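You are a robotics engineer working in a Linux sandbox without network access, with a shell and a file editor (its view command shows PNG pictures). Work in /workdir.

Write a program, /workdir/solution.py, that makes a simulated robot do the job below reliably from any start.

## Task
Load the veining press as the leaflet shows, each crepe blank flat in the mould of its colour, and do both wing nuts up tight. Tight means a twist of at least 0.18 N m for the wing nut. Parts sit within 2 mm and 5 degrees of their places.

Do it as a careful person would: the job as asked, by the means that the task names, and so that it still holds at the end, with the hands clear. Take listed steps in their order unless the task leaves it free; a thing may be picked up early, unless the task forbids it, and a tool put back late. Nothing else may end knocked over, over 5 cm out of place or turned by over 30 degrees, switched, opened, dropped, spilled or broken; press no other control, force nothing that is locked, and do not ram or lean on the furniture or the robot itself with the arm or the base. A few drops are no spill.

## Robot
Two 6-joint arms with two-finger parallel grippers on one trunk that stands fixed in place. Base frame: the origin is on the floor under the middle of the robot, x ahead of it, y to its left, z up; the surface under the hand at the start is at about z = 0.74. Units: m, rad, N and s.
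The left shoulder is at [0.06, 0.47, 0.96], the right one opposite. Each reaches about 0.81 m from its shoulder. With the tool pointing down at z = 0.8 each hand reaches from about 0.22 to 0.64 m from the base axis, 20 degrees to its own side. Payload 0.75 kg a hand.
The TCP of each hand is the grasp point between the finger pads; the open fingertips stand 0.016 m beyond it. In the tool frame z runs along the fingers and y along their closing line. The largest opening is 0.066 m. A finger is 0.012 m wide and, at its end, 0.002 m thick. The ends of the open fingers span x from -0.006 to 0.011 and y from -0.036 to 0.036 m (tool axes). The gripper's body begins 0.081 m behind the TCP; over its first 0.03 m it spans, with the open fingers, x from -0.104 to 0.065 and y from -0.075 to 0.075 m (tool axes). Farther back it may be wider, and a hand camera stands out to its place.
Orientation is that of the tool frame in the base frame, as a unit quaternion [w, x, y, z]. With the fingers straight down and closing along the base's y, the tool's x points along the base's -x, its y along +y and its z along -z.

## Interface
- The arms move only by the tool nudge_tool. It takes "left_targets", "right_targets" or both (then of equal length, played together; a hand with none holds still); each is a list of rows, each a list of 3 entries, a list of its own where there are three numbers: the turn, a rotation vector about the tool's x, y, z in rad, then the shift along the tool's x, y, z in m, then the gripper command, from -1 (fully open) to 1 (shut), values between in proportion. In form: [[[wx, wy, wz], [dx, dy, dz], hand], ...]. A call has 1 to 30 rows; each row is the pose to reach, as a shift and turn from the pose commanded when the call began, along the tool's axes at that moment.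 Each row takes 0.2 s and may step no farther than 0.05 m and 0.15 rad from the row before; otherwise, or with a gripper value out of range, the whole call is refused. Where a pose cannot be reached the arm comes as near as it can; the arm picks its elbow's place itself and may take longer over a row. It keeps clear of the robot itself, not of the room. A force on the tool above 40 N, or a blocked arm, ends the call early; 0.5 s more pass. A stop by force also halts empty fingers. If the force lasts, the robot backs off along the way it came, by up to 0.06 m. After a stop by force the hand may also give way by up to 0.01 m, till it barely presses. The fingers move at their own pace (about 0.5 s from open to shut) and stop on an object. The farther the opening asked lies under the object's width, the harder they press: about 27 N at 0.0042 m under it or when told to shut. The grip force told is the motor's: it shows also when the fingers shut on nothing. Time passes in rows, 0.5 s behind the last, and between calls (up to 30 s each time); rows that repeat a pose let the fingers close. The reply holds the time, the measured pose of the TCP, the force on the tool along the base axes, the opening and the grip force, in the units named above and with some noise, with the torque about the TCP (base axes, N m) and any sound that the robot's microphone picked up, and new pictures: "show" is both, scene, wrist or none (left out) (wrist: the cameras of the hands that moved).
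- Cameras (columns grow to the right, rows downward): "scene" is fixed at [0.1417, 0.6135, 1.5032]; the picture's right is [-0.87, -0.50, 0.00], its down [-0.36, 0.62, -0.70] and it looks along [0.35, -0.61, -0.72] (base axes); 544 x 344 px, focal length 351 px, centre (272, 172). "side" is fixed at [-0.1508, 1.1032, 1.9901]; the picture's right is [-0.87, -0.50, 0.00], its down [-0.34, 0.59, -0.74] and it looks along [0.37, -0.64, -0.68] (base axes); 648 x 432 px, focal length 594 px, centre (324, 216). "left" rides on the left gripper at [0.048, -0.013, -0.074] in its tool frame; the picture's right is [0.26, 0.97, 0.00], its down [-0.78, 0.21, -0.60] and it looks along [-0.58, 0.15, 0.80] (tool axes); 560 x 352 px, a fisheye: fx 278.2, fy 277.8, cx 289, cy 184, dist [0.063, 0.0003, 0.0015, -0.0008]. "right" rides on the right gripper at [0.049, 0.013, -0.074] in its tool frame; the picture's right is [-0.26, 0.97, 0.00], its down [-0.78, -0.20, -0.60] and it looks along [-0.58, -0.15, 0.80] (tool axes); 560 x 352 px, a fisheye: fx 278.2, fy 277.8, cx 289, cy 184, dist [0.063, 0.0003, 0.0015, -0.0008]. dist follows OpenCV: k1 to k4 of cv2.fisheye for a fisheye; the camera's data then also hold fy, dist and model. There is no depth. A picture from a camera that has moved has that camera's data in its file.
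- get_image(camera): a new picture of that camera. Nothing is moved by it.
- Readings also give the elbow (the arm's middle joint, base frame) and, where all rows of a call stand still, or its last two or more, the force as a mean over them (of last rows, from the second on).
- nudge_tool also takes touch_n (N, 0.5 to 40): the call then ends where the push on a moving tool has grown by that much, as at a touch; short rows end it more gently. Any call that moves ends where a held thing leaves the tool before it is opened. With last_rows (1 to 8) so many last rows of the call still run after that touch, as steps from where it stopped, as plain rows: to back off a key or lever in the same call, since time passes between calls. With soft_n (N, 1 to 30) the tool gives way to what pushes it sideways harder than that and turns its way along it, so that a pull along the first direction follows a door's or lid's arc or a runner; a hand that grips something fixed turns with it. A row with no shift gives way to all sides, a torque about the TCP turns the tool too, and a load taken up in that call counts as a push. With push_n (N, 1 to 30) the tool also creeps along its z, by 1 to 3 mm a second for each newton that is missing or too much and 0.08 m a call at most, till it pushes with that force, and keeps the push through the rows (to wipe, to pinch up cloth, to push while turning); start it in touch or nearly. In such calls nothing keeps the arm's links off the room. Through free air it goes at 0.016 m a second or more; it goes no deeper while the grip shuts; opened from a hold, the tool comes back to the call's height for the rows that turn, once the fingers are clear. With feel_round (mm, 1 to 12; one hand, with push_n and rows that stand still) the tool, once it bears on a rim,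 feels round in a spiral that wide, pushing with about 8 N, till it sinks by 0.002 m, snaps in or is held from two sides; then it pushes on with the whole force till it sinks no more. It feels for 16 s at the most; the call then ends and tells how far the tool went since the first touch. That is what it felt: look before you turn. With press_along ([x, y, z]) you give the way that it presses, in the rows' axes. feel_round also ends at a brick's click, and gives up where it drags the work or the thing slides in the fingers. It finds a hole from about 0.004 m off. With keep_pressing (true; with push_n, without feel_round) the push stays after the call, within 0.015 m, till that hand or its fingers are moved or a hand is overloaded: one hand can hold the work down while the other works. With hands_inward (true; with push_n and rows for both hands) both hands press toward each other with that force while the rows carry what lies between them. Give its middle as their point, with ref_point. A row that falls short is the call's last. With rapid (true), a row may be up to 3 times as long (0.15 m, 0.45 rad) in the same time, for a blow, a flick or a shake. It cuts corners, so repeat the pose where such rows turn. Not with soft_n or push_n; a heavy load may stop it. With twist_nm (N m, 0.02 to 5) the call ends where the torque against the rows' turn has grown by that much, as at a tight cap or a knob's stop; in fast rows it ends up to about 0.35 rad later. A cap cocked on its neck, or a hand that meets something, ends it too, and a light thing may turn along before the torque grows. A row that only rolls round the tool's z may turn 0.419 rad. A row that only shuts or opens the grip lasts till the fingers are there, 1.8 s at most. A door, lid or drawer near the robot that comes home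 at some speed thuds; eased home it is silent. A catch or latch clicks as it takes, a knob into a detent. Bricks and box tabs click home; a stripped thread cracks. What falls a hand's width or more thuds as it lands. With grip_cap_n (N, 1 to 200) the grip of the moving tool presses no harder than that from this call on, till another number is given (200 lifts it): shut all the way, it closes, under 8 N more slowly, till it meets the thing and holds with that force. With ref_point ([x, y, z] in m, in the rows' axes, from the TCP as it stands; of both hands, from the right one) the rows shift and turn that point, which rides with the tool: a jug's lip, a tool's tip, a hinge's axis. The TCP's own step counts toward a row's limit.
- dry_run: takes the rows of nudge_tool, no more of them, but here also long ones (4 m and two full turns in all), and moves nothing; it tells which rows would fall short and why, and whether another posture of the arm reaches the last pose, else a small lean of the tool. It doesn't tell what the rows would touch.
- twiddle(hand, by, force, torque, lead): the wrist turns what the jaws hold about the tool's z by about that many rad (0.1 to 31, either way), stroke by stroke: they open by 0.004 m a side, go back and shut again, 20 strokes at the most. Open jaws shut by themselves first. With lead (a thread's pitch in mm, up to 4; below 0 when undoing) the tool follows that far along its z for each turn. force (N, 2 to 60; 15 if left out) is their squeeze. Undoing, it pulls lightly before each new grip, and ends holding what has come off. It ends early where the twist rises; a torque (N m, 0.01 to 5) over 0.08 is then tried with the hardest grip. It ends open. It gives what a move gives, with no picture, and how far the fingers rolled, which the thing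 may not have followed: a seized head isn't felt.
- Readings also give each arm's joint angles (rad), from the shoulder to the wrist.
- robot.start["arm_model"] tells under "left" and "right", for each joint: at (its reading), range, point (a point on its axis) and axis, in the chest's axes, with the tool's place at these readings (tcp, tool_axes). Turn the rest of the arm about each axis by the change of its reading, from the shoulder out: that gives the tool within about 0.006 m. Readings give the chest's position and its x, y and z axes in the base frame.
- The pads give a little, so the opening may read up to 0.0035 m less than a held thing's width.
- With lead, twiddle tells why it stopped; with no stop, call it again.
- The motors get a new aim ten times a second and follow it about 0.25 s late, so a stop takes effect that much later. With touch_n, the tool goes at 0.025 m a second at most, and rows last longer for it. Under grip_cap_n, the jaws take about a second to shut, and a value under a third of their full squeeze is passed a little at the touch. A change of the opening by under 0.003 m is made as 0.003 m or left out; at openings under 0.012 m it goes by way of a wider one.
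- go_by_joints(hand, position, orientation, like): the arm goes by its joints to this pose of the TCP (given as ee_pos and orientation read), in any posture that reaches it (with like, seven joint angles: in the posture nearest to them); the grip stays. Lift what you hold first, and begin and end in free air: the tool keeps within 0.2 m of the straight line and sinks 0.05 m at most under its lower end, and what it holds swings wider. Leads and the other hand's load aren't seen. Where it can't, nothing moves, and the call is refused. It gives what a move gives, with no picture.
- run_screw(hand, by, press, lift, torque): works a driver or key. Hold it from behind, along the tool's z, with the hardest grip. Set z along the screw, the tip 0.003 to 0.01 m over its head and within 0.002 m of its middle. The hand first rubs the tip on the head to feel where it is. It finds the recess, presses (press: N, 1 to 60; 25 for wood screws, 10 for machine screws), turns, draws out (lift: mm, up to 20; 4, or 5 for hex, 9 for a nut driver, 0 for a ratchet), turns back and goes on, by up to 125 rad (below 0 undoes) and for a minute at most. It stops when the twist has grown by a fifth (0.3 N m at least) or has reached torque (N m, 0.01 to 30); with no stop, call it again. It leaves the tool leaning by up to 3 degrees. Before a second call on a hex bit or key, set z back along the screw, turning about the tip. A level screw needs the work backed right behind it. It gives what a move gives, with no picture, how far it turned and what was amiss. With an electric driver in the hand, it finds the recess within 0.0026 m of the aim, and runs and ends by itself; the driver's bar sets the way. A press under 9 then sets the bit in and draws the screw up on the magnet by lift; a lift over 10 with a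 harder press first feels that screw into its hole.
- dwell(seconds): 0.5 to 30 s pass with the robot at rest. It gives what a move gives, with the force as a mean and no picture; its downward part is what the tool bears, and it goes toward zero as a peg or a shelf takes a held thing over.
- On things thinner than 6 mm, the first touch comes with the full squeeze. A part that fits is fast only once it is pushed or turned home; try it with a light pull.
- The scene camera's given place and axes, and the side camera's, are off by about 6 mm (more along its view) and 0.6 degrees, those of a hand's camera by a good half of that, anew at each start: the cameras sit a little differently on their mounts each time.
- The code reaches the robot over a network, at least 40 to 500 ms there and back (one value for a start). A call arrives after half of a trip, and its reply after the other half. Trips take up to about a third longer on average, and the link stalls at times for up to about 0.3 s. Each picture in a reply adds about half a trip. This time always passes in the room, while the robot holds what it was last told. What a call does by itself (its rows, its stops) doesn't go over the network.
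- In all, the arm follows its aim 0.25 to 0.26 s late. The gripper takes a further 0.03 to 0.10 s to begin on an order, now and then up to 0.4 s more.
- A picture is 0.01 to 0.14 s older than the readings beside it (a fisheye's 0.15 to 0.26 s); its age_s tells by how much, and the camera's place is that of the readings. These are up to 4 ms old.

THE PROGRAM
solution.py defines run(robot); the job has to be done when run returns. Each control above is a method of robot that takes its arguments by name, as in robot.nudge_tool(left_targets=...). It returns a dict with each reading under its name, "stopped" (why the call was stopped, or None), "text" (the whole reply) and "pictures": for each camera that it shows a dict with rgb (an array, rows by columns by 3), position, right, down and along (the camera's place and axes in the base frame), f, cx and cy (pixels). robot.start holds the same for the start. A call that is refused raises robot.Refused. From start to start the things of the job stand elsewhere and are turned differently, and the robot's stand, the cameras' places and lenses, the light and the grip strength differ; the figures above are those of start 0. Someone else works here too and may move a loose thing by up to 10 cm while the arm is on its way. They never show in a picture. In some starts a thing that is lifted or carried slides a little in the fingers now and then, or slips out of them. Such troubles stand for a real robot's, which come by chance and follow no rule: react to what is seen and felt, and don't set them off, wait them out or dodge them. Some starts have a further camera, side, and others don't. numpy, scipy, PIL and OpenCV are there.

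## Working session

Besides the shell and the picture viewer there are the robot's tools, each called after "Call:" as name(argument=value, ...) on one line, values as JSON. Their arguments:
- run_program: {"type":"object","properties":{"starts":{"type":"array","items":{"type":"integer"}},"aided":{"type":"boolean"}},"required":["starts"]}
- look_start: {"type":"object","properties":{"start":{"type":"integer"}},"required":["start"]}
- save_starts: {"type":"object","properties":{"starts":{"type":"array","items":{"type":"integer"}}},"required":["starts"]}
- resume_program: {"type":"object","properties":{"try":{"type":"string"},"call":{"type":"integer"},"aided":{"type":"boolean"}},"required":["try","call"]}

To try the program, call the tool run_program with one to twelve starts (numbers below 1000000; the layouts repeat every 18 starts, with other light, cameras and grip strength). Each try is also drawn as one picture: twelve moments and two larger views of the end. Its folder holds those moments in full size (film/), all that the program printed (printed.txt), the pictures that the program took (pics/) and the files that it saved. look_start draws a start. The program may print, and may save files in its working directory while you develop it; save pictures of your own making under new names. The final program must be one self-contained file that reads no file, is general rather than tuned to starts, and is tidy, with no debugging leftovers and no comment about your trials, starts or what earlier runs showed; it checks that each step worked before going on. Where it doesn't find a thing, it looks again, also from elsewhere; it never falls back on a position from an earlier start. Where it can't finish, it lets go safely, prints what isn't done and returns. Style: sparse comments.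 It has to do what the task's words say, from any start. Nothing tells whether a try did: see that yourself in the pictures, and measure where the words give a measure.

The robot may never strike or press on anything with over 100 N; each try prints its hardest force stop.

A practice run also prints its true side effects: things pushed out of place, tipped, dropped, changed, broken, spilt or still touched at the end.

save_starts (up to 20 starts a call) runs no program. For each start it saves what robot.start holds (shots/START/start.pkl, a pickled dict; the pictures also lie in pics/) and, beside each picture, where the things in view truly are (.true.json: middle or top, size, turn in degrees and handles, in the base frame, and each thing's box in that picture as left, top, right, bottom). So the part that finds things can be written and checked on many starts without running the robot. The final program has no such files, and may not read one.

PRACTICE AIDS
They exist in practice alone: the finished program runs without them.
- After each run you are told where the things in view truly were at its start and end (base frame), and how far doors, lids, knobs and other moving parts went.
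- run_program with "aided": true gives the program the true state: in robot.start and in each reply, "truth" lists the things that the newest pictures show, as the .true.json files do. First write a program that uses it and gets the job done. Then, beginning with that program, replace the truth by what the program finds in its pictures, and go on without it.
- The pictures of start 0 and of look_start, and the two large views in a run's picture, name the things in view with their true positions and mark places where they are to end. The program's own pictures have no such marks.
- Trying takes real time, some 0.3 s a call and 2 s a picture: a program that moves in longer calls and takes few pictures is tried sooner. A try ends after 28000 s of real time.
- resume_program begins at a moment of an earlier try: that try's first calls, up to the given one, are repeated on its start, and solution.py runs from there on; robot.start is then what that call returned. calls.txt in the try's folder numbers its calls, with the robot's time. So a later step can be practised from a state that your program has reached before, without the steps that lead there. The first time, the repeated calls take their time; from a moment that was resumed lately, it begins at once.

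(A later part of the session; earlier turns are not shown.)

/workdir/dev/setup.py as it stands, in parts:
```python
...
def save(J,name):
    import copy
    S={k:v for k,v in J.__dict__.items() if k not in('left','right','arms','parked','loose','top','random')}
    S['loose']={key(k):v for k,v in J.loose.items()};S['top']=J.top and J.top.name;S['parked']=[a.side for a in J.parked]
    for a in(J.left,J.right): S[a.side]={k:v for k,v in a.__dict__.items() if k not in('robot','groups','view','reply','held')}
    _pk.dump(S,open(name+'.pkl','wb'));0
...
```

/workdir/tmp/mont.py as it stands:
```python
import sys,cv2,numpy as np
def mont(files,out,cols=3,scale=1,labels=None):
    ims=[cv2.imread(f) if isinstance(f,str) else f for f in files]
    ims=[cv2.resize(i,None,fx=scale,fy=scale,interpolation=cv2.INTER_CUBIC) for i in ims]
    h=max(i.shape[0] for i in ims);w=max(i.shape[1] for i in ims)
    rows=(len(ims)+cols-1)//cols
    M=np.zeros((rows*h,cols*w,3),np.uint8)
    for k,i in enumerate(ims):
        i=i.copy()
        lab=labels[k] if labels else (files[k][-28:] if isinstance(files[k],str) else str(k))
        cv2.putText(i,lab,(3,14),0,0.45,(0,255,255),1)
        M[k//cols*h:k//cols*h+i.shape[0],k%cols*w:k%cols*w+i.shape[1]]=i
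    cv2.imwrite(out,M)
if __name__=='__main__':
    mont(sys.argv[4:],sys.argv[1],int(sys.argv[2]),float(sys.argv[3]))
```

Call:
run_program(starts=[74,75,76,77,78,79,80,81])

```text
start 74: the program ran to its end; ended at 2156 s after 1139 calls; force stops 0; side effects: none; picture: runs/088_start74/film.png
truly, at the start (base frame, m): veining press base middle [0.496, -0.048, 0.788], turned 35.0 degrees; leaf mould middle [0.598, 0.229, 0.773], turned -87.0 degrees; wired leaf blank middle [0.677, -0.269, 0.767], turned -88.0 degrees; petal mould middle [0.446, 0.221, 0.773], turned -87.0 degrees; wired petal blank middle [0.612, -0.272, 0.767], turned -88.0 degrees; cover mould middle [0.674, 0.233, 0.773], turned -87.0 degrees; pressure plate middle [0.522, 0.225, 0.773], turned -87.0 degrees; thick washer middle [0.474, -0.217, 0.767], turned -88.0 degrees; thick washer middle [0.479, -0.337, 0.767], turned -88.0 degrees; wing nut middle [0.693, -0.334, 0.766], turned -175.0 degrees; wing nut middle [0.541, -0.394, 0.75], turned -179.0 degrees; blank board middle [0.577, -0.273, 0.755], turned -88.0 degrees; mould board middle [0.56, 0.227, 0.753], turned -87.0 degrees; blue linen napkin middle [0.527, -0.56, 0.76], its own corners [[0.514, -0.562, 0.741], [0.455, -0.616, 0.741], [0.544, -0.592, 0.787], [0.643, -0.537, 0.741]], 16% lying open
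truly, at the end (base frame, m): veining press base middle [0.316, -0.023, 0.788], turned 1.0 degrees; leaf mould middle [0.316, -0.022, 0.769], turned -179.0 degrees; wired leaf blank middle [0.317, -0.023, 0.773], turned 0.0 degrees; petal mould middle [0.315, -0.022, 0.783], turned -179.0 degrees; wired petal blank middle [0.316, -0.023, 0.787], turned 0.0 degrees; cover mould middle [0.317, -0.023, 0.797], turned -179.0 degrees; pressure plate middle [0.317, -0.023, 0.811], turned -179.0 degrees; thick washer middle [0.382, -0.022, 0.819], turned 45.0 degrees; thick washer middle [0.251, -0.024, 0.819], turned 66.0 degrees; wing nut middle [0.382, -0.023, 0.831], turned -4.0 degrees; wing nut middle [0.25, -0.024, 0.831], turned -10.0 degrees; blue linen napkin middle [0.527, -0.56, 0.76], its own corners [[0.514, -0.562, 0.741], [0.455, -0.616, 0.741], [0.544, -0.592, 0.787], [0.643, -0.537, 0.741]], 16% lying open; blank board middle [0.572, -0.266, 0.755], turned -92.0 degrees; mould board middle [0.56, 0.227, 0.753], turned -87.0 degrees; yellow t-shirt middle [0.568, 0.618, 0.775], its own corners (two of the hem, then the upper outer ends) [[0.628, 0.643, 0.741], [0.578, 0.596, 0.741], [0.464, 0.63, 0.742], [0.544, 0.658, 0.741]], the middle of its top edge [0.553, 0.639, 0.817], 17% lying open
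Trouble: a wing nut has tipped in the fingers
Done.

start 75: the program ran to its end; ended at 2025 s after 1108 calls; force stops 0; side effects: none; picture: runs/088_start75/film.png
truly, at the start (base frame, m): veining press base middle [0.501, -0.02, 0.788], turned -9.0 degrees; leaf mould middle [0.571, 0.293, 0.773], turned -73.0 degrees; wired leaf blank middle [0.687, -0.331, 0.767], turned -92.0 degrees; petal mould middle [0.426, 0.248, 0.773], turned -73.0 degrees; wired petal blank middle [0.622, -0.329, 0.767], turned -92.0 degrees; cover mould middle [0.644, 0.316, 0.773], turned -73.0 degrees; pressure plate middle [0.499, 0.27, 0.773], turned -73.0 degrees; thick washer middle [0.489, -0.265, 0.767], turned -92.0 degrees; thick washer middle [0.486, -0.385, 0.767], turned -92.0 degrees; wing nut middle [0.619, -0.454, 0.748], turned 7.0 degrees; wing nut middle [0.556, -0.352, 0.766], turned -143.0 degrees; blank board middle [0.587, -0.328, 0.755], turned -92.0 degrees; mould board middle [0.535, 0.282, 0.753], turned -73.0 degrees; blue linen napkin middle [0.527, -0.61, 0.76], its own corners [[0.514, -0.612, 0.741], [0.455, -0.666, 0.741], [0.544, -0.642, 0.787], [0.643, -0.587, 0.741]], 16% lying open
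truly, at the end (base frame, m): veining press base middle [0.309, -0.04, 0.788], turned -4.0 degrees; leaf mould middle [0.308, -0.039, 0.769], turned 176.0 degrees; wired leaf blank middle [0.309, -0.039, 0.773], turned -4.0 degrees; petal mould middle [0.308, -0.04, 0.783], turned 176.0 degrees; wired petal blank middle [0.309, -0.04, 0.787], turned -5.0 degrees; cover mould middle [0.308, -0.04, 0.797], turned 176.0 degrees; pressure plate middle [0.308, -0.04, 0.811], turned 176.0 degrees; thick washer middle [0.243, -0.035, 0.819], turned 72.0 degrees; thick washer middle [0.374, -0.045, 0.819], turned 56.0 degrees; wing nut middle [0.375, -0.045, 0.831], turned -10.0 degrees; wing nut middle [0.243, -0.035, 0.831], turned 0.0 degrees; mould board middle [0.535, 0.282, 0.753], turned -73.0 degrees; yellow t-shirt middle [0.568, 0.568, 0.775], its own corners (two of the hem, then the upper outer ends) [[0.628, 0.593, 0.741], [0.578, 0.546, 0.741], [0.464, 0.58, 0.742], [0.544, 0.608, 0.741]], the middle of its top edge [0.553, 0.589, 0.817], 17% lying open; blank board middle [0.584, -0.327, 0.755], turned -94.0 degrees; blue linen napkin middle [0.527, -0.61, 0.76], its own corners [[0.514, -0.612, 0.741], [0.455, -0.666, 0.741], [0.544, -0.642, 0.787], [0.643, -0.587, 0.741]], 16% lying open
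Done.

start 76: the program ran to its end; ended at 2392 s after 1215 calls; force stops 0; side effects: none; picture: runs/088_start76/film.png
truly, at the start (base frame, m): veining press base middle [0.576, -0.041, 0.788], turned 43.0 degrees; leaf mould middle [0.609, 0.249, 0.773], turned -92.0 degrees; wired leaf blank middle [0.68, -0.314, 0.767], turned -85.0 degrees; petal mould middle [0.457, 0.254, 0.773], turned -92.0 degrees; wired petal blank middle [0.615, -0.319, 0.767], turned -85.0 degrees; cover mould middle [0.685, 0.247, 0.773], turned -92.0 degrees; pressure plate middle [0.533, 0.252, 0.773], turned -92.0 degrees; thick washer middle [0.475, -0.27, 0.767], turned -85.0 degrees; thick washer middle [0.485, -0.389, 0.767], turned -85.0 degrees; wing nut middle [0.602, -0.202, 0.753], turned -124.0 degrees; wing nut middle [0.531, -0.348, 0.766], turned 43.0 degrees; blank board middle [0.58, -0.322, 0.755], turned -85.0 degrees; yellow t-shirt middle [0.568, 0.568, 0.775], its own corners (two of the hem, then the upper outer ends) [[0.628, 0.593, 0.741], [0.578, 0.546, 0.741], [0.464, 0.58, 0.742], [0.544, 0.608, 0.741]], the middle of its top edge [0.553, 0.589, 0.817], 17% lying open; blue linen napkin middle [0.527, -0.61, 0.76], its own corners [[0.514, -0.612, 0.741], [0.455, -0.666, 0.741], [0.544, -0.642, 0.787], [0.643, -0.587, 0.741]], 16% lying open
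truly, at the end (base frame, m): veining press base middle [0.308, -0.031, 0.788], turned -7.0 degrees; leaf mould middle [0.308, -0.031, 0.769], turned 173.0 degrees; wired leaf blank middle [0.308, -0.031, 0.773], turned -7.0 degrees; petal mould middle [0.308, -0.031, 0.783], turned 173.0 degrees; wired petal blank middle [0.308, -0.031, 0.787], turned -6.0 degrees; cover mould middle [0.308, -0.031, 0.797], turned 173.0 degrees; pressure plate middle [0.308, -0.031, 0.811], turned 173.0 degrees; thick washer middle [0.243, -0.024, 0.819], turned 71.0 degrees; thick washer middle [0.373, -0.039, 0.819], turned 54.0 degrees; wing nut middle [0.374, -0.039, 0.831], turned -25.0 degrees; wing nut middle [0.243, -0.024, 0.831], turned -13.0 degrees; blank board middle [0.576, -0.322, 0.755], turned -87.0 degrees; yellow t-shirt middle [0.568, 0.568, 0.775], its own corners (two of the hem, then the upper outer ends) [[0.628, 0.593, 0.741], [0.578, 0.546, 0.741], [0.464, 0.58, 0.742], [0.544, 0.608, 0.741]], the middle of its top edge [0.553, 0.589, 0.817], 17% lying open; blue linen napkin middle [0.527, -0.61, 0.76], its own corners [[0.514, -0.612, 0.741], [0.455, -0.666, 0.741], [0.544, -0.642, 0.787], [0.643, -0.587, 0.741]], 16% lying open; mould board middle [0.571, 0.251, 0.753], turned -92.0 degrees
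Trouble: the leaf mould is not in the fingers as it was
Trouble: the leaf mould is not in the fingers as it was
Trouble: the left arm was stopped on its way
Done.

start 77: the program ran to its end; ended at 2176 s after 1175 calls; force stops 0; side effects: none; picture: runs/088_start77/film.png
truly, at the start (base frame, m): veining press base middle [0.492, -0.022, 0.788], turned -95.0 degrees; leaf mould middle [0.554, 0.249, 0.773], turned -87.0 degrees; wired leaf blank middle [0.681, -0.3, 0.767], turned -93.0 degrees; petal mould middle [0.402, 0.241, 0.773], turned -87.0 degrees; wired petal blank middle [0.616, -0.297, 0.767], turned -93.0 degrees; cover mould middle [0.63, 0.253, 0.773], turned -87.0 degrees; pressure plate middle [0.478, 0.245, 0.773], turned -87.0 degrees; thick washer middle [0.483, -0.231, 0.767], turned -93.0 degrees; thick washer middle [0.478, -0.351, 0.767], turned -93.0 degrees; wing nut middle [0.598, -0.45, 0.748], turned -142.0 degrees; wing nut middle [0.526, -0.377, 0.766], turned -41.0 degrees; blank board middle [0.581, -0.296, 0.755], turned -93.0 degrees; mould board middle [0.516, 0.247, 0.753], turned -87.0 degrees; blue linen napkin middle [0.527, -0.61, 0.76], its own corners [[0.514, -0.612, 0.741], [0.455, -0.666, 0.741], [0.544, -0.642, 0.787], [0.643, -0.587, 0.741]], 16% lying open
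truly, at the end (base frame, m): veining press base middle [0.303, -0.013, 0.788], turned -30.0 degrees; leaf mould middle [0.303, -0.013, 0.769], turned 150.0 degrees; wired leaf blank middle [0.303, -0.013, 0.773], turned 149.0 degrees; petal mould middle [0.303, -0.013, 0.783], turned 150.0 degrees; wired petal blank middle [0.302, -0.012, 0.787], turned 149.0 degrees; cover mould middle [0.304, -0.013, 0.797], turned 149.0 degrees; pressure plate middle [0.302, -0.013, 0.811], turned 149.0 degrees; thick washer middle [0.246, 0.02, 0.819], turned 45.0 degrees; thick washer middle [0.36, -0.047, 0.819], turned 47.0 degrees; wing nut middle [0.36, -0.047, 0.831], turned -8.0 degrees; wing nut middle [0.246, 0.02, 0.831], turned 9.0 degrees; mould board middle [0.516, 0.247, 0.753], turned -87.0 degrees; blank board middle [0.578, -0.296, 0.755], turned -96.0 degrees; yellow t-shirt middle [0.568, 0.568, 0.775], its own corners (two of the hem, then the upper outer ends) [[0.628, 0.593, 0.741], [0.578, 0.546, 0.741], [0.464, 0.58, 0.742], [0.544, 0.608, 0.741]], the middle of its top edge [0.553, 0.589, 0.817], 17% lying open; blue linen napkin middle [0.527, -0.61, 0.76], its own corners [[0.514, -0.612, 0.741], [0.455, -0.666, 0.741], [0.544, -0.642, 0.787], [0.643, -0.587, 0.741]], 16% lying open
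Trouble: the right arm was stopped on its way
Done.

start 78: the program ran to its end; ended at 2309 s after 1228 calls; force stops 0; side effects: none; picture: runs/088_start78/film.png
truly, at the start (base frame, m): veining press base middle [0.506, -0.053, 0.788], turned -166.0 degrees; leaf mould middle [0.571, 0.263, 0.773], turned -76.0 degrees; wired leaf blank middle [0.684, -0.303, 0.767], turned -93.0 degrees; petal mould middle [0.424, 0.225, 0.773], turned -76.0 degrees; wired petal blank middle [0.619, -0.3, 0.767], turned -93.0 degrees; cover mould middle [0.645, 0.281, 0.773], turned -76.0 degrees; pressure plate middle [0.497, 0.244, 0.773], turned -76.0 degrees; thick washer middle [0.487, -0.234, 0.767], turned -93.0 degrees; thick washer middle [0.481, -0.354, 0.767], turned -93.0 degrees; wing nut middle [0.615, -0.173, 0.748], turned -40.0 degrees; wing nut middle [0.531, -0.396, 0.766], turned 170.0 degrees; blank board middle [0.584, -0.298, 0.755], turned -93.0 degrees
truly, at the end (base frame, m): veining press base middle [0.305, -0.022, 0.788], turned 168.0 degrees; leaf mould middle [0.306, -0.021, 0.769], turned 168.0 degrees; wired leaf blank middle [0.306, -0.022, 0.773], turned -12.0 degrees; petal mould middle [0.305, -0.022, 0.783], turned 168.0 degrees; wired petal blank middle [0.305, -0.022, 0.787], turned -12.0 degrees; cover mould middle [0.306, -0.023, 0.797], turned 168.0 degrees; pressure plate middle [0.306, -0.023, 0.811], turned 168.0 degrees; thick washer middle [0.369, -0.036, 0.819], turned 49.0 degrees; wing nut middle [0.37, -0.036, 0.831], turned -19.0 degrees; wing nut middle [0.241, -0.008, 0.831], turned 7.0 degrees; mould board middle [0.534, 0.253, 0.753], turned -76.0 degrees; yellow t-shirt middle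 [0.568, 0.568, 0.775], its own corners (two of the hem, then the upper outer ends) [[0.628, 0.593, 0.741], [0.578, 0.546, 0.741], [0.464, 0.58, 0.742], [0.544, 0.608, 0.741]], the middle of its top edge [0.553, 0.589, 0.817], 17% lying open; blue linen napkin middle [0.527, -0.61, 0.76], its own corners [[0.514, -0.612, 0.741], [0.455, -0.666, 0.741], [0.544, -0.642, 0.787], [0.643, -0.587, 0.741]], 16% lying open; blank board middle [0.58, -0.299, 0.755], turned -97.0 degrees
Done.

start 79: the program ran to its end; ended at 2194 s after 1165 calls; force stops 0; side effects: none; picture: runs/088_start79/film.png
truly, at the start (base frame, m): veining press base middle [0.591, 0.035, 0.788], turned -55.0 degrees; leaf mould middle [0.567, 0.282, 0.773], turned -84.0 degrees; wired leaf blank middle [0.691, -0.347, 0.767], turned -90.0 degrees; petal mould middle [0.416, 0.266, 0.773], turned -84.0 degrees; wired petal blank middle [0.626, -0.347, 0.767], turned -90.0 degrees; cover mould middle [0.643, 0.29, 0.773], turned -84.0 degrees; pressure plate middle [0.492, 0.274, 0.773], turned -84.0 degrees; thick washer middle [0.491, -0.287, 0.767], turned -90.0 degrees; thick washer middle [0.491, -0.407, 0.767], turned -90.0 degrees; wing nut middle [0.608, -0.166, 0.748], turned -178.0 degrees; wing nut middle [0.511, -0.357, 0.766], turned 68.0 degrees; yellow t-shirt middle [0.568, 0.568, 0.775], its own corners (two of the hem, then the upper outer ends) [[0.628, 0.593, 0.741], [0.578, 0.546, 0.741], [0.464, 0.58, 0.742], [0.544, 0.608, 0.741]], the middle of its top edge [0.553, 0.589, 0.817], 17% lying open; blank board middle [0.591, -0.347, 0.755], turned -90.0 degrees; blue linen napkin middle [0.527, -0.61, 0.76], its own corners [[0.514, -0.612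, 0.741], [0.455, -0.666, 0.741], [0.544, -0.642, 0.787], [0.643, -0.587, 0.741]], 16% lying open; mould board middle [0.529, 0.278, 0.753], turned -84.0 degrees
truly, at the end (base frame, m): veining press base middle [0.318, -0.038, 0.788], turned 4.0 degrees; leaf mould middle [0.318, -0.038, 0.769], turned -176.0 degrees; wired leaf blank middle [0.317, -0.039, 0.773], turned 4.0 degrees; petal mould middle [0.318, -0.038, 0.783], turned -176.0 degrees; wired petal blank middle [0.316, -0.038, 0.787], turned 4.0 degrees; cover mould middle [0.317, -0.037, 0.797], turned -176.0 degrees; pressure plate middle [0.318, -0.037, 0.811], turned -176.0 degrees; thick washer middle [0.384, -0.032, 0.819], turned 55.0 degrees; thick washer middle [0.252, -0.043, 0.819], turned 49.0 degrees; wing nut middle [0.383, -0.033, 0.831], turned 9.0 degrees; wing nut middle [0.252, -0.043, 0.831], turned 4.0 degrees; mould board middle [0.529, 0.278, 0.753], turned -84.0 degrees; yellow t-shirt middle [0.568, 0.568, 0.775], its own corners (two of the hem, then the upper outer ends) [[0.628, 0.593, 0.741], [0.578, 0.546, 0.741], [0.464, 0.58, 0.742], [0.544, 0.608, 0.741]], the middle of its top edge [0.553, 0.589, 0.817], 17% lying open; blank board middle [0.585, -0.346, 0.755], turned -94.0 degrees; blue linen napkin middle [0.527, -0.61, 0.76], its own corners [[0.514, -0.612, 0.741], [0.455, -0.666, 0.741], [0.544, -0.642, 0.787], [0.643, -0.587, 0.741]], 16% lying open
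Done.

start 80: the program ran to its end; ended at 2384 s after 1284 calls; force stops 0; side effects: none; picture: runs/088_start80/film.png
truly, at the start (base frame, m): veining press base middle [0.581, 0.029, 0.788], turned 179.0 degrees; leaf mould middle [0.557, 0.276, 0.773], turned -78.0 degrees; wired leaf blank middle [0.676, -0.291, 0.767], turned -84.0 degrees; petal mould middle [0.408, 0.244, 0.773], turned -78.0 degrees; wired petal blank middle [0.612, -0.298, 0.767], turned -84.0 degrees; cover mould middle [0.631, 0.291, 0.773], turned -78.0 degrees; pressure plate middle [0.482, 0.26, 0.773], turned -78.0 degrees; thick washer middle [0.472, -0.251, 0.767], turned -84.0 degrees; thick washer middle [0.483, -0.37, 0.767], turned -84.0 degrees; wing nut middle [0.714, -0.368, 0.766], turned -135.0 degrees; wing nut middle [0.55, -0.406, 0.766], turned -66.0 degrees; mould board middle [0.519, 0.268, 0.753], turned -78.0 degrees; blank board middle [0.577, -0.301, 0.755], turned -84.0 degrees
truly, at the end (base frame, m): veining press base middle [0.31, -0.029, 0.788], turned -167.0 degrees; leaf mould middle [0.31, -0.029, 0.769], turned -167.0 degrees; wired leaf blank middle [0.31, -0.028, 0.773], turned 12.0 degrees; petal mould middle [0.31, -0.03, 0.783], turned -167.0 degrees; wired petal blank middle [0.31, -0.029, 0.787], turned 13.0 degrees; cover mould middle [0.311, -0.029, 0.797], turned -168.0 degrees; pressure plate middle [0.31, -0.029, 0.811], turned -167.0 degrees; thick washer middle [0.375, -0.014, 0.819], turned 48.0 degrees; thick washer middle [0.246, -0.044, 0.819], turned 64.0 degrees; wing nut middle [0.246, -0.044, 0.831], turned 9.0 degrees; wing nut middle [0.374, -0.015, 0.831], turned 149.0 degrees; mould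 board middle [0.519, 0.268, 0.753], turned -78.0 degrees; blank board middle [0.568, -0.301, 0.755], turned -80.0 degrees; yellow t-shirt middle [0.568, 0.568, 0.775], its own corners (two of the hem, then the upper outer ends) [[0.628, 0.593, 0.741], [0.578, 0.546, 0.741], [0.464, 0.58, 0.742], [0.544, 0.608, 0.741]], the middle of its top edge [0.552, 0.589, 0.817], 17% lying open; blue linen napkin middle [0.527, -0.61, 0.76], its own corners [[0.515, -0.612, 0.741], [0.455, -0.666, 0.741], [0.544, -0.642, 0.787], [0.643, -0.587, 0.741]], 16% lying open
Trouble: a wing nut has tipped in the fingers
Done.

start 81: the program ran to its end; ended at 2337 s after 1218 calls; force stops 0; side effects: none; picture: runs/088_start81/film.png
truly, at the start (base frame, m): veining press base middle [0.526, 0.013, 0.788], turned -151.0 degrees; leaf mould middle [0.56, 0.256, 0.773], turned -96.0 degrees; wired leaf blank middle [0.678, -0.264, 0.767], turned -92.0 degrees; petal mould middle [0.409, 0.273, 0.773], turned -96.0 degrees; wired petal blank middle [0.613, -0.262, 0.767], turned -92.0 degrees; cover mould middle [0.636, 0.248, 0.773], turned -96.0 degrees; pressure plate middle [0.485, 0.265, 0.773], turned -96.0 degrees; thick washer middle [0.48, -0.198, 0.767], turned -92.0 degrees; thick washer middle [0.476, -0.318, 0.767], turned -92.0 degrees; wing nut middle [0.679, -0.136, 0.747], turned -23.0 degrees; wing nut middle [0.556, -0.337, 0.766], turned -55.0 degrees; blank board middle [0.578, -0.261, 0.755], turned -92.0 degrees; mould board middle [0.523, 0.26, 0.753], turned -96.0 degrees
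truly, at the end (base frame, m): veining press base middle [0.314, -0.037, 0.788], turned -175.0 degrees; leaf mould middle [0.314, -0.037, 0.769], turned -175.0 degrees; wired leaf blank middle [0.314, -0.038, 0.773], turned 5.0 degrees; petal mould middle [0.314, -0.036, 0.783], turned -175.0 degrees; wired petal blank middle [0.315, -0.036, 0.787], turned 5.0 degrees; cover mould middle [0.315, -0.036, 0.797], turned -175.0 degrees; pressure plate middle [0.315, -0.037, 0.811], turned -175.0 degrees; thick washer middle [0.38, -0.031, 0.819], turned 52.0 degrees; thick washer middle [0.249, -0.043, 0.819], turned 74.0 degrees; wing nut middle [0.248, -0.043, 0.831], turned 1.0 degrees; wing nut middle [0.38, -0.031, 0.831], turned -38.0 degrees; blue linen napkin middle [0.527, -0.56, 0.76], its own corners [[0.515, -0.562, 0.741], [0.455, -0.616, 0.741], [0.544, -0.592, 0.787], [0.643, -0.537, 0.741]], 16% lying open; mould board middle [0.523, 0.26, 0.753], turned -96.0 degrees; blank board middle [0.572, -0.263, 0.755], turned -88.0 degrees; yellow t-shirt middle [0.568, 0.618, 0.775], its own corners (two of the hem, then the upper outer ends) [[0.628, 0.643, 0.741], [0.577, 0.596, 0.741], [0.464, 0.63, 0.742], [0.544, 0.658, 0.741]], the middle of its top edge [0.552, 0.639, 0.817], 17% lying open
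Done.
```

View /workdir/runs/088_start78/film.png

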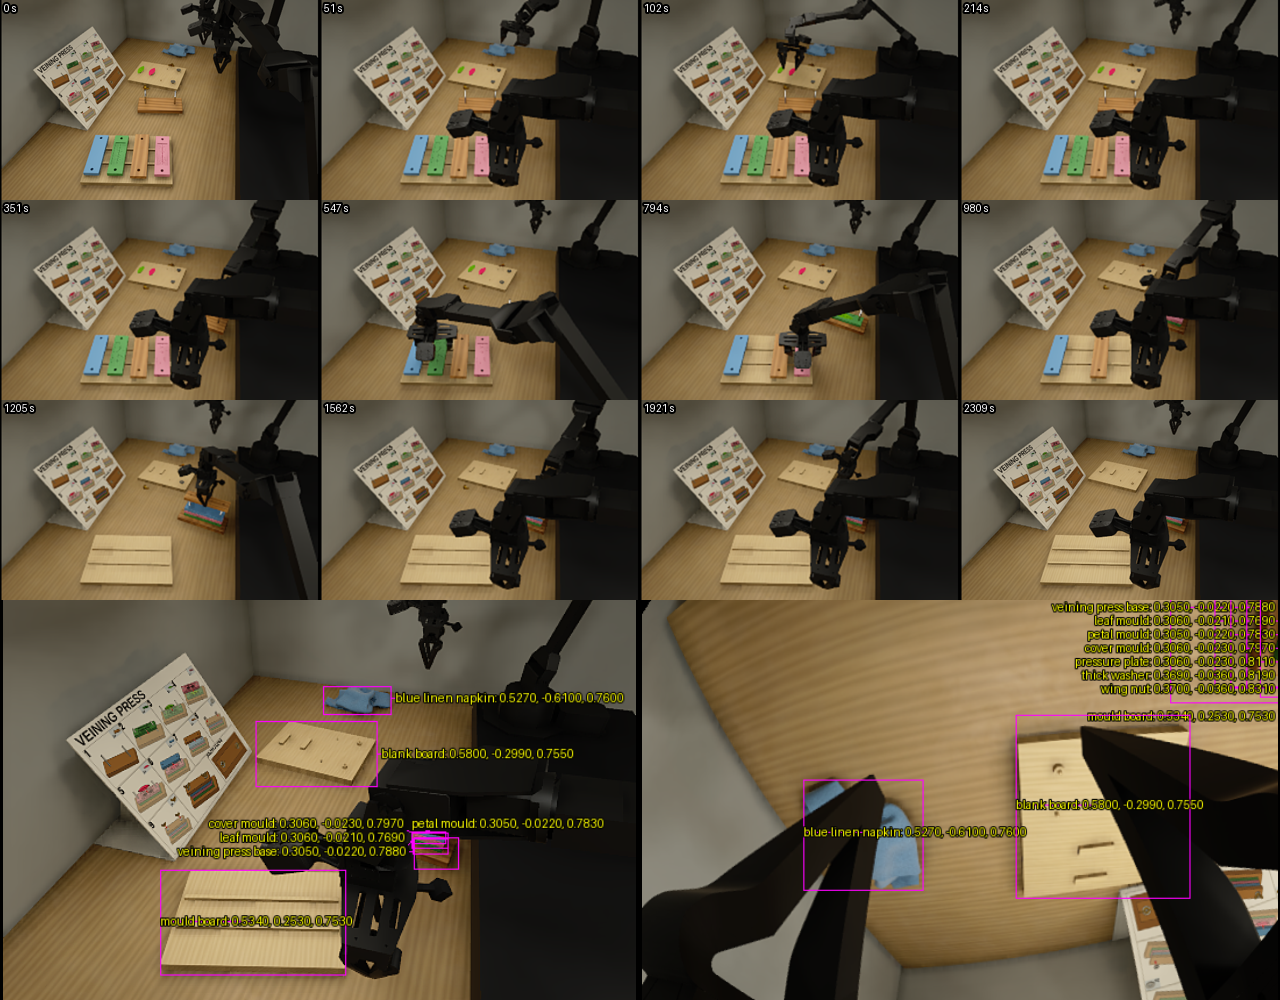

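```bash
cd /workdir && ls runs/088_start78 runs/088_start78/film && ls runs/088_start78/pics | tail -8 && head -c 600 runs/088_start78/calls.txt && echo ... && tail -n 12 runs/088_start78/calls.txt | cut -c1-250
```

```text
runs/088_start78:
calls.txt
film
film.png
pics
printed.txt
solution.py

runs/088_start78/film:
00_0s.png
01_51s.png
02_102s.png
03_214s.png
04_351s.png
05_547s.png
06_794s.png
07_980s.png
08_1205s.png
09_1562s.png
10_1921s.png
11_2309s.png
982_right.json
982_right.png
984_right.json
984_right.png
986_right.json
986_right.png
990_right.json
990_right.png
1 0.8 s go_by_joints
2 1.7 s go_by_joints
3 5.6 s nudge_tool
4 7.0 s nudge_tool
5 7.9 s nudge_tool
6 10.3 s nudge_tool
7 11.2 s nudge_tool
8 13.9 s nudge_tool
9 14.8 s nudge_tool
10 17.1 s nudge_tool
11 18.0 s nudge_tool
12 21.4 s nudge_tool
13 22.2 s nudge_tool
14 25.8 s nudge_tool
15 26.6 s nudge_tool
16 31.6 s nudge_tool
17 32.4 s nudge_tool
18 38.3 s nudge_tool
19 39.1 s nudge_tool
20 41.9 s nudge_tool
21 42.8 s nudge_tool
22 43.7 s nudge_tool
23 47.3 s nudge_tool
24 48.1 s nudge_tool
25 50.7 s nudge_tool
26 51.6 s nudge_tool
27 56.4 s nudge_tool
28 57.2 s nudge_tool
29 61.0 s nudge_tool
3...
1217 2290.1 s nudge_tool
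1218 2291.4 s nudge_tool
1219 2292.2 s nudge_tool
1220 2294.9 s nudge_tool
1221 2295.7 s nudge_tool
1222 2300.1 s nudge_tool
1223 2301.0 s nudge_tool
1224 2302.3 s nudge_tool
1225 2303.2 s go_by_joints
1226 2304.2 s nudge_tool
1227 2305.3 s nudge_tool
1228 2309.2 s nudge_tool
```

```bash
cd /workdir && python3 - <<'E'
import glob,re,os
from PIL import Image
fs=sorted(glob.glob('runs/088_start78/pics/*.png'),key=lambda f:int(re.match(r'\d+',os.path.basename(f)).group()))
print(len(fs),[os.path.basename(f) for f in fs[-24:]])
sel=fs[-24::2]
W,H=560,352
im=Image.new('RGB',(W*3,H*4))
for i,f in enumerate(sel): im.paste(Image.open(f).resize((W,H)),((i%3)*W,(i//3)*H))
im.save('tmp/end78.png')
E
for s in 74 75 76 77 78 79 80 81; do cmp runs/088_start$s/solution.py solution.py; done; cat runs/088_start76/printed.txt; cat runs/088_start77/printed.txt
```

```text
377 ['1176_right.png', '1184_right.png', '1185_right.png', '1194_right.png', '1195_right.png', '1206_right.png', '1207_right.png', '1218_right.png', '1220_right.png', '1222_right.png', '1224_right.png', '1225_right.png', '1229_right.png', '1248_right.png', '1250_right.png', '1252_right.png', '1254_right.png', '1260_right.png', '1275_right.png', '1277_right.png', '1279_right.png', '1288_right.png', '1290_right.png', '1292_right.png']
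Trouble: the leaf mould is not in the fingers as it was
Trouble: the leaf mould is not in the fingers as it was
Trouble: the left arm was stopped on its way
Done.
Trouble: the right arm was stopped on its way
Done.
```

View /workdir/tmp/end78.png

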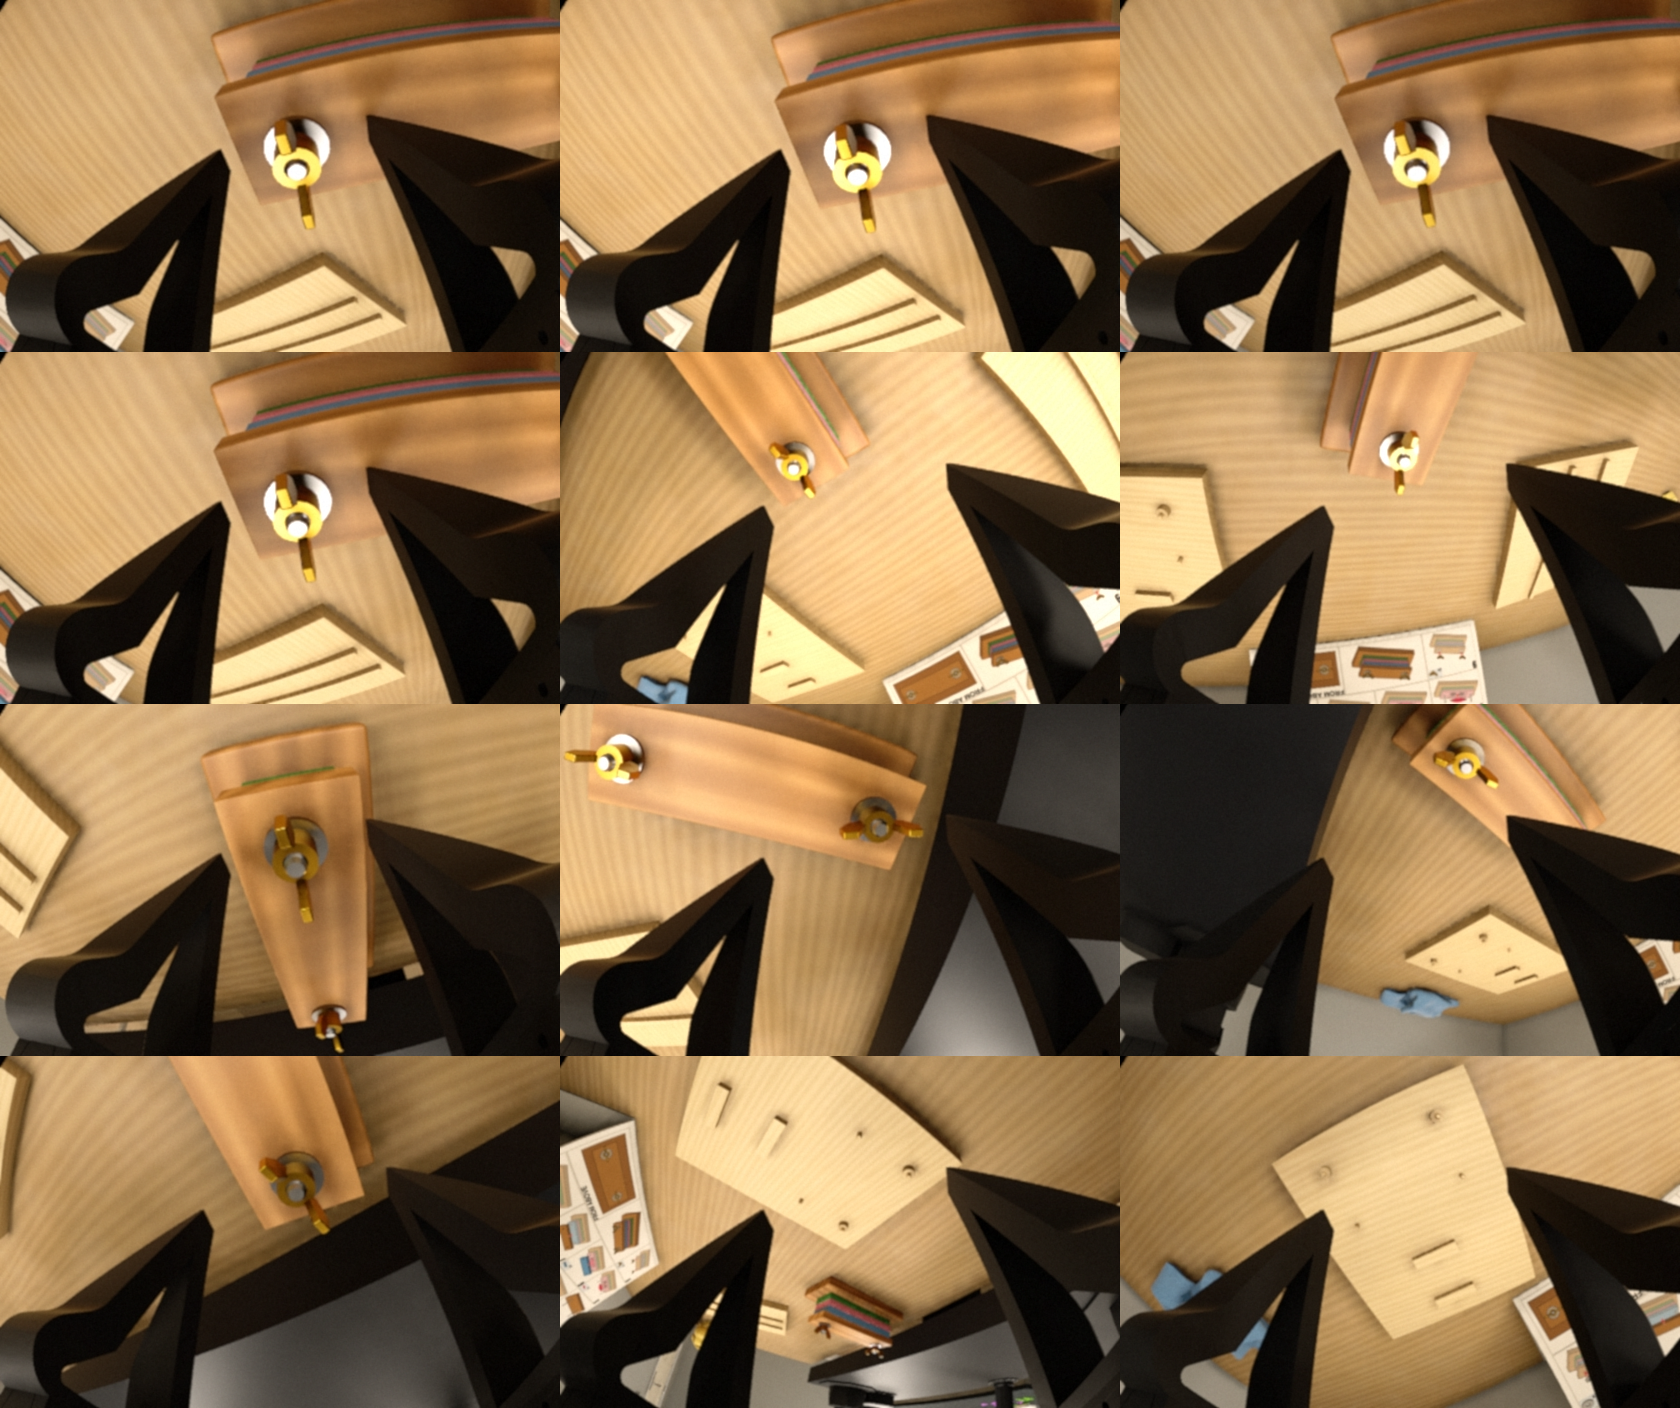

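```bash
cd /workdir && cat tmp/off.py | head -60; grep -n "^def \|^class \|    def " solution.py | sed -n 1,220p
```

```text
import pickle,sys,time,glob
sys.path.insert(0,'/workdir/tmp')
from mont import mont
for f in sorted(glob.glob('/workdir/src/p[0-8]*.py')): exec(compile(open(f).read(),f,'exec'))
np.set_printoptions(precision=2,suppress=True,linewidth=200)
def err(a,b): return np.r_[(a[:3,3]-b[:3,3])*1e3,np.degrees(rotvec(a@inverse(b)))]
class R:
    def __init__(s,start): s.start=start
def draw(view,items=(),sc=1,mask=False):
    im=np.clip(view.image[...,::-1]*170,0,255).astype(np.uint8)
    if mask: im[view.clear<0.5]=(80,0,80)
    im=cv2.resize(im,None,fx=sc,fy=sc,interpolation=cv2.INTER_CUBIC)
    for shape,pose in items:
        E=shape.edges(apply(inverse(pose),view.place()[:3,3]))
        for u in view.project(apply(pose,E[:,:3])):
            x,y=np.round((u+.5)*sc-.5).astype(int)
            if 0<=x<im.shape[1] and 0<=y<im.shape[0]: im[y,x]=(0,0,255) if shape.colour not in('magenta',) else (255,255,0)
    return im
class FakeArm(Arm):
    def __init__(s,d,errors=None):
        s.side=d['side'];s.sign=1 if s.side=='left' else -1;s.shoulder=np.array([0.06,0.47*s.sign,0.96]);s.errors=d['errors'] if errors is None else errors
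        s.errors=np.pad(s.errors,(0,21-len(s.errors)))
        s.seat=d['seat'];s.table_tones=d['tones'];s.opening=d['opening']
        s.q=d['q'] if 'q' in d else solve_joints(s.shoulder,camera_of(d['pic'])@inverse(s.seat))
def load(run):
    import os
    if run=='last': run=sorted(glob.glob('/workdir/runs/*'),key=os.path.getmtime)[-1]
    return pickle.load(open(run+'/log.pkl','rb'))
def view_at(L,n,side=None,errors=None):
    d=[v for v in L['views'] if v['n']<=n and v['seat'] is not None and side in(None,v['side'])][-1]
    if np.ndim(d['pic']['rgb'])<3: d=dict(d,pic=dict(d['pic'],rgb=cv2.imdecode(d['pic']['rgb'],1)))
    v=View(d['pic'],FakeArm(d,errors));v.n=d['n'];v.opening=d['opening'];return v
def views_in(L,a,b):
    ns=[v['n'] for v in L['views'] if a<=v['n']<=b and v['seat'] is not None]
    return [view_at(L,n) for n in ns if n+1 not in ns]
def crop(view,items,centre,half,sc):
    im=draw(view,items,sc);u=((view.project(np.array(centre))+.5)*sc).astype(int);h=half*sc
    im=cv2.copyMakeBorder(im,h,h,h,h,0);u=np.clip(u,0,[im.shape[1]-2*h,im.shape[0]-2*h]);return im[u[1]:u[1]+2*h,u[0]:u[0]+2*h]
16:class Trouble(Exception):
20:class NotFound(Trouble):
26:def turn(vector):
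36:def rotvec(matrix):
40:def frame(position=(0, 0, 0), axes=np.eye(3)):
46:def flat(x, y, z, yaw):
50:def twist(vector):
54:def inverse(pose):
58:def apply(pose, points):
62:def shifted(pose, shift):
66:def turned(pose, vector, about):
72:def nudged(pose, change, axes):
77:def blend(start, end, part):
82:def apart(a, b):
87:def yaw_of(pose):
91:def tilt_of(pose):
95:def heading(angle):
99:def unit(vector):
103:def cheapest_first(options):
107:def wrap(angle, period=2 * np.pi):
111:def on_table(point):
116:def pointing(yaw, pitch=0.0, slope=0.0):
141:def chain(shoulder, q):
154:def forward(shoulder, q):
158:def jacobian(shoulder, q, point):
163:def solve_joints(shoulder, pose):
175:def gravity_load(shoulder, q):
184:class Arm:
187:    def __init__(self, robot, side):
203:    def read(self, reply):
215:    def mount(self, errors):
219:    def swivel(self, angle):
228:    def placed(self, q, errors=None):
234:    def pose(self):
238:    def target(self):
241:    def joints(self, pose):
244:    def reaches(self, pose, margin=0.0):
248:    def resting(self, q):
255:    def drag(self, q):
258:    def send(self, aims, **options):
274:    def call(self, moves, aim, **options):
284:    def follow(self, path, ease=True, **options):
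292:    def between(self, start, end):
298:    def run_through(self, path, step=0.04, **options):
311:    def line(self, pose, step=0.04, **options):
316:    def settle(self, pose, within=0.001, points=((0, 0, FINGERTIP),), tries=8, height=0.5):
341:    def push(self, force):
346:    def roll(self, angle, step=0.3, **options):
354:    def torque(self):
358:    def grip(self, width, force=200):
362:    def look(self):
373:    def resync(self):
402:def sample(image, pixels):
409:def camera_of(picture):
414:class View:
417:    def __init__(self, picture, arm):
436:    def not_fingers(self):
445:    def hand(self, errors=None):
448:    def place(self, errors=None):
452:    def pixels(self, local, errors=None):
460:    def project(self, points):
463:    def sight(self, pixel):
472:    def sees(self, points):
475:    def paint(self, points, clear):
481:    def likeness(self, colour):
489:    def edges_near(self, edges, pose, reach, image):
515:def rim(corners, z, step=0.003):
525:def rectangle(length, width):
529:def circle(radius, x=0.0, count=24):
534:def leaf(length, width):
541:class Shape:
544:    def __init__(self, name, colour, outline, height, marks=(), period=np.pi):
555:    def edges(self, eye):
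558:    def contour(self, eye):
565:class Studs:
569:    def __init__(self, stack, feet=STUDS, washers=False):
573:    def edges(self, eye):
610:def least_squares(misses, start, spread, scale, rounds=3, prior=None):
623:class Sighting:
626:    def __init__(self, shape, pose, view, reach):
634:    def misses(self, relative, errors=None):
645:def fit(shape, pose, views, spread=LEVEL, reaches=(10, 6, 3, 2, 1.5), axes=np.eye(3)):
655:        def misses(change):
664:def like(pose, other, shape):
670:def coloured(shape, pose, view):
677:def held_pose(shape, view, seat):
699:def candidates(shape, view, near, radius, count=3):
728:def detect(shape, view, near, radius, spread=NEARLY_LEVEL):
746:def pose_in(shape, views, rough, spread=FREE):
748:    def better(best, guess):
762:def pose_near(shape, view, rough):
769:def bundle(arm, groups, scale):
773:    def level(k, x):
777:    def misses(x):
790:def calibrate(arm, views, things):
825:class Prism:
828:    def __init__(self, outline, low, high, pose):
847:    def silhouette(self, eye):
851:    def crossed(self, eye, points):
859:class Nut:
865:    def __init__(self):
876:    def contour(self, eye):
880:    def edges(self, eye):
901:def colouring(colour, view):
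907:def off_colour(shape, view):
918:def brassy(tones):
922:def patches(shape, views, height):
954:def patches_near(shape, views, point, radius):
959:def overlap(shape, pose, view):
972:def merit_of(shape, pose, views):
980:def best_pose(shape, views, guesses, freedom, count):
984:    def strays(points):
1004:def leaning_pose(shape, views, spot):
1012:def upright_nut(views, rough):
1021:def nut_near(view, rough):
1031:def nut_freedom(pose):
1041:def nut_pose(views, spot, floors):
1045:    def at(height, axes):
1061:def hand_points(opening):
1073:def bearing(arm, point):
1077:def block(pose, length, width, height):
1081:def block_of(shape, pose):
1097:def distances(points, blocks):
1106:def clearance(points, blocks):
1112:def obscured(points, eye, blocks):
1122:class Bench:
1125:    def __init__(self, robot):
1133:    def blocks(self, without=None):
1147:    def floors(self, point):
1152:    def outside(self, arm):
1156:    def other(self, arm):
1159:    def take_turn(self, arm):
1165:    def park(self, arm):
1169:    def travel(self, arm, pose):
1173:    def move(self, arm, pose):
1187:    def raised(arm, pose, height):
1195:    def viewpoints(self, arm, points, ranges, lean=0.3, count=60):
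1218:    def peer(self, arm, pose):
1223:    def snap(arm, closely=False):
1237:    def views_of(self, arm, points, ranges, count=2):
1247:            def merit(option):
1255:    def close_views(self, arm, shape, pose, count=2):
1259:    def nut_views(self, arm, middle):
1262:    def measure(self, arm, shape, pose, spread=FREE):
1274:    def measure_nut(self, arm, middle):
1280:    def measure_leaning(self, arm, shape, rough, views, found):
1295:    def survey(self, arm, near):
1302:    def sightings(self, shape, view, height, spread):
1314:    def mistaken(self, shape, pose, reach=0.015):
1322:    def find(self, arm, shape, last, spread=FREE):
1334:    def locate(self, arm, shape):
1346:    def calibrate(self, arm, shapes, near, count=11):
1377:def grasp_seat(yaw, pitch, slope, tip):
1383:def backed(pose, distance):
1387:def fingertips(opening):
1391:def on(shape, pose, other):
1397:def towed(press, stud, shift):
1405:class Handling(Bench):
1410:    def locate_top(self, arm):
1419:    def studs(self):
1425:    def press_in(self, views):
1434:    def locate_press(self, arm):
1445:    def strain(self, press):
1450:    def plan_drag(self, leaner):
1478:    def drag(self, arm, first, last, opening):
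1495:    def drag_press(self, leaner=None):
1505:    def draw_near(self, allowed=0.025):
1514:    def locate_board(self):
1521:    def carry_along(self, board):
1527:    def drag_board(self, shift):
1543:    def gap(self, shape, support, pose):
1547:    def free(self, shape):
1563:    def laid_flat(self, pose):
1570:    def feasible(self, arm, grasp, opening, blocks):
1577:    def choose_seat(self, arm, shape, pose, seats, opening, goals=()):
1588:    def release_pose(self, shape, seat, goal, floor):
1594:    def placing(self, arm, shape, seat, goals):
1604:    def pick(self, arm, shape, pose, seat, opening, force, width=None):
1631:    def plan_shove(self, shape):
1654:    def loosen(self, arm, shape):
1663:    def shove(self, seer, shape, arm, touch, shift):
1685:    def thread(self, arm, place, sink):
1708:    def hover(self, arm, goal, within=0.0004):
1714:    def release(self, arm, width):
1721:    def put_aside(self, arm):
1744:    def recover(self, arm):
1771:def nut_grips(pose):
1788:def rough_grips(pose):
1799:def squared(seat, pair):
1806:class Fastening(Handling):
1811:    def setting_down(self, arm, nut, seat, opening):
1829:    def put_aside(self, arm):
1844:    def shift_nut(self, arm, nut):
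1860:    def stand_nut(self, arm, nut):
1872:    def start_nut(self, arm, stud):
1888:    def nut_on_stud(self, arm, stud):
1903:    def turning_grasp(arm, pose):
1910:    def reach_round(self, arm, pose):
1918:    def take_hold(self, arm, pose, force):
1932:    def run_down(self, arm, pose):
1955:    def tighten(self, arm, pose):
1969:    def do_up(self, arm, stud, seated=False):
1987:def plate_seats():
1995:def blank_seats():
1996:    def seat(yaw, skew, pitch, slope, depth):
2006:def washer_seats():
2012:def lies_at(shape, pose, place, beside, above, angle):
2017:class Job(Fastening):
2022:    def survey_right(self):
2031:    def survey_left(self):
2036:    def join_arms(self):
2055:    def note_nuts(self):
2061:    def bring_press(self):
2066:    def bring_board(self):
2074:    def return_board(self):
2082:    def fetch(self, arm, shape, seats, widest, force, places):
2106:    def slip_on(self, arm, shape, seats, opening, places):
2108:        def seated():
2121:    def stack_plate(self, shape):
2125:    def put_washer(self, stud):
```

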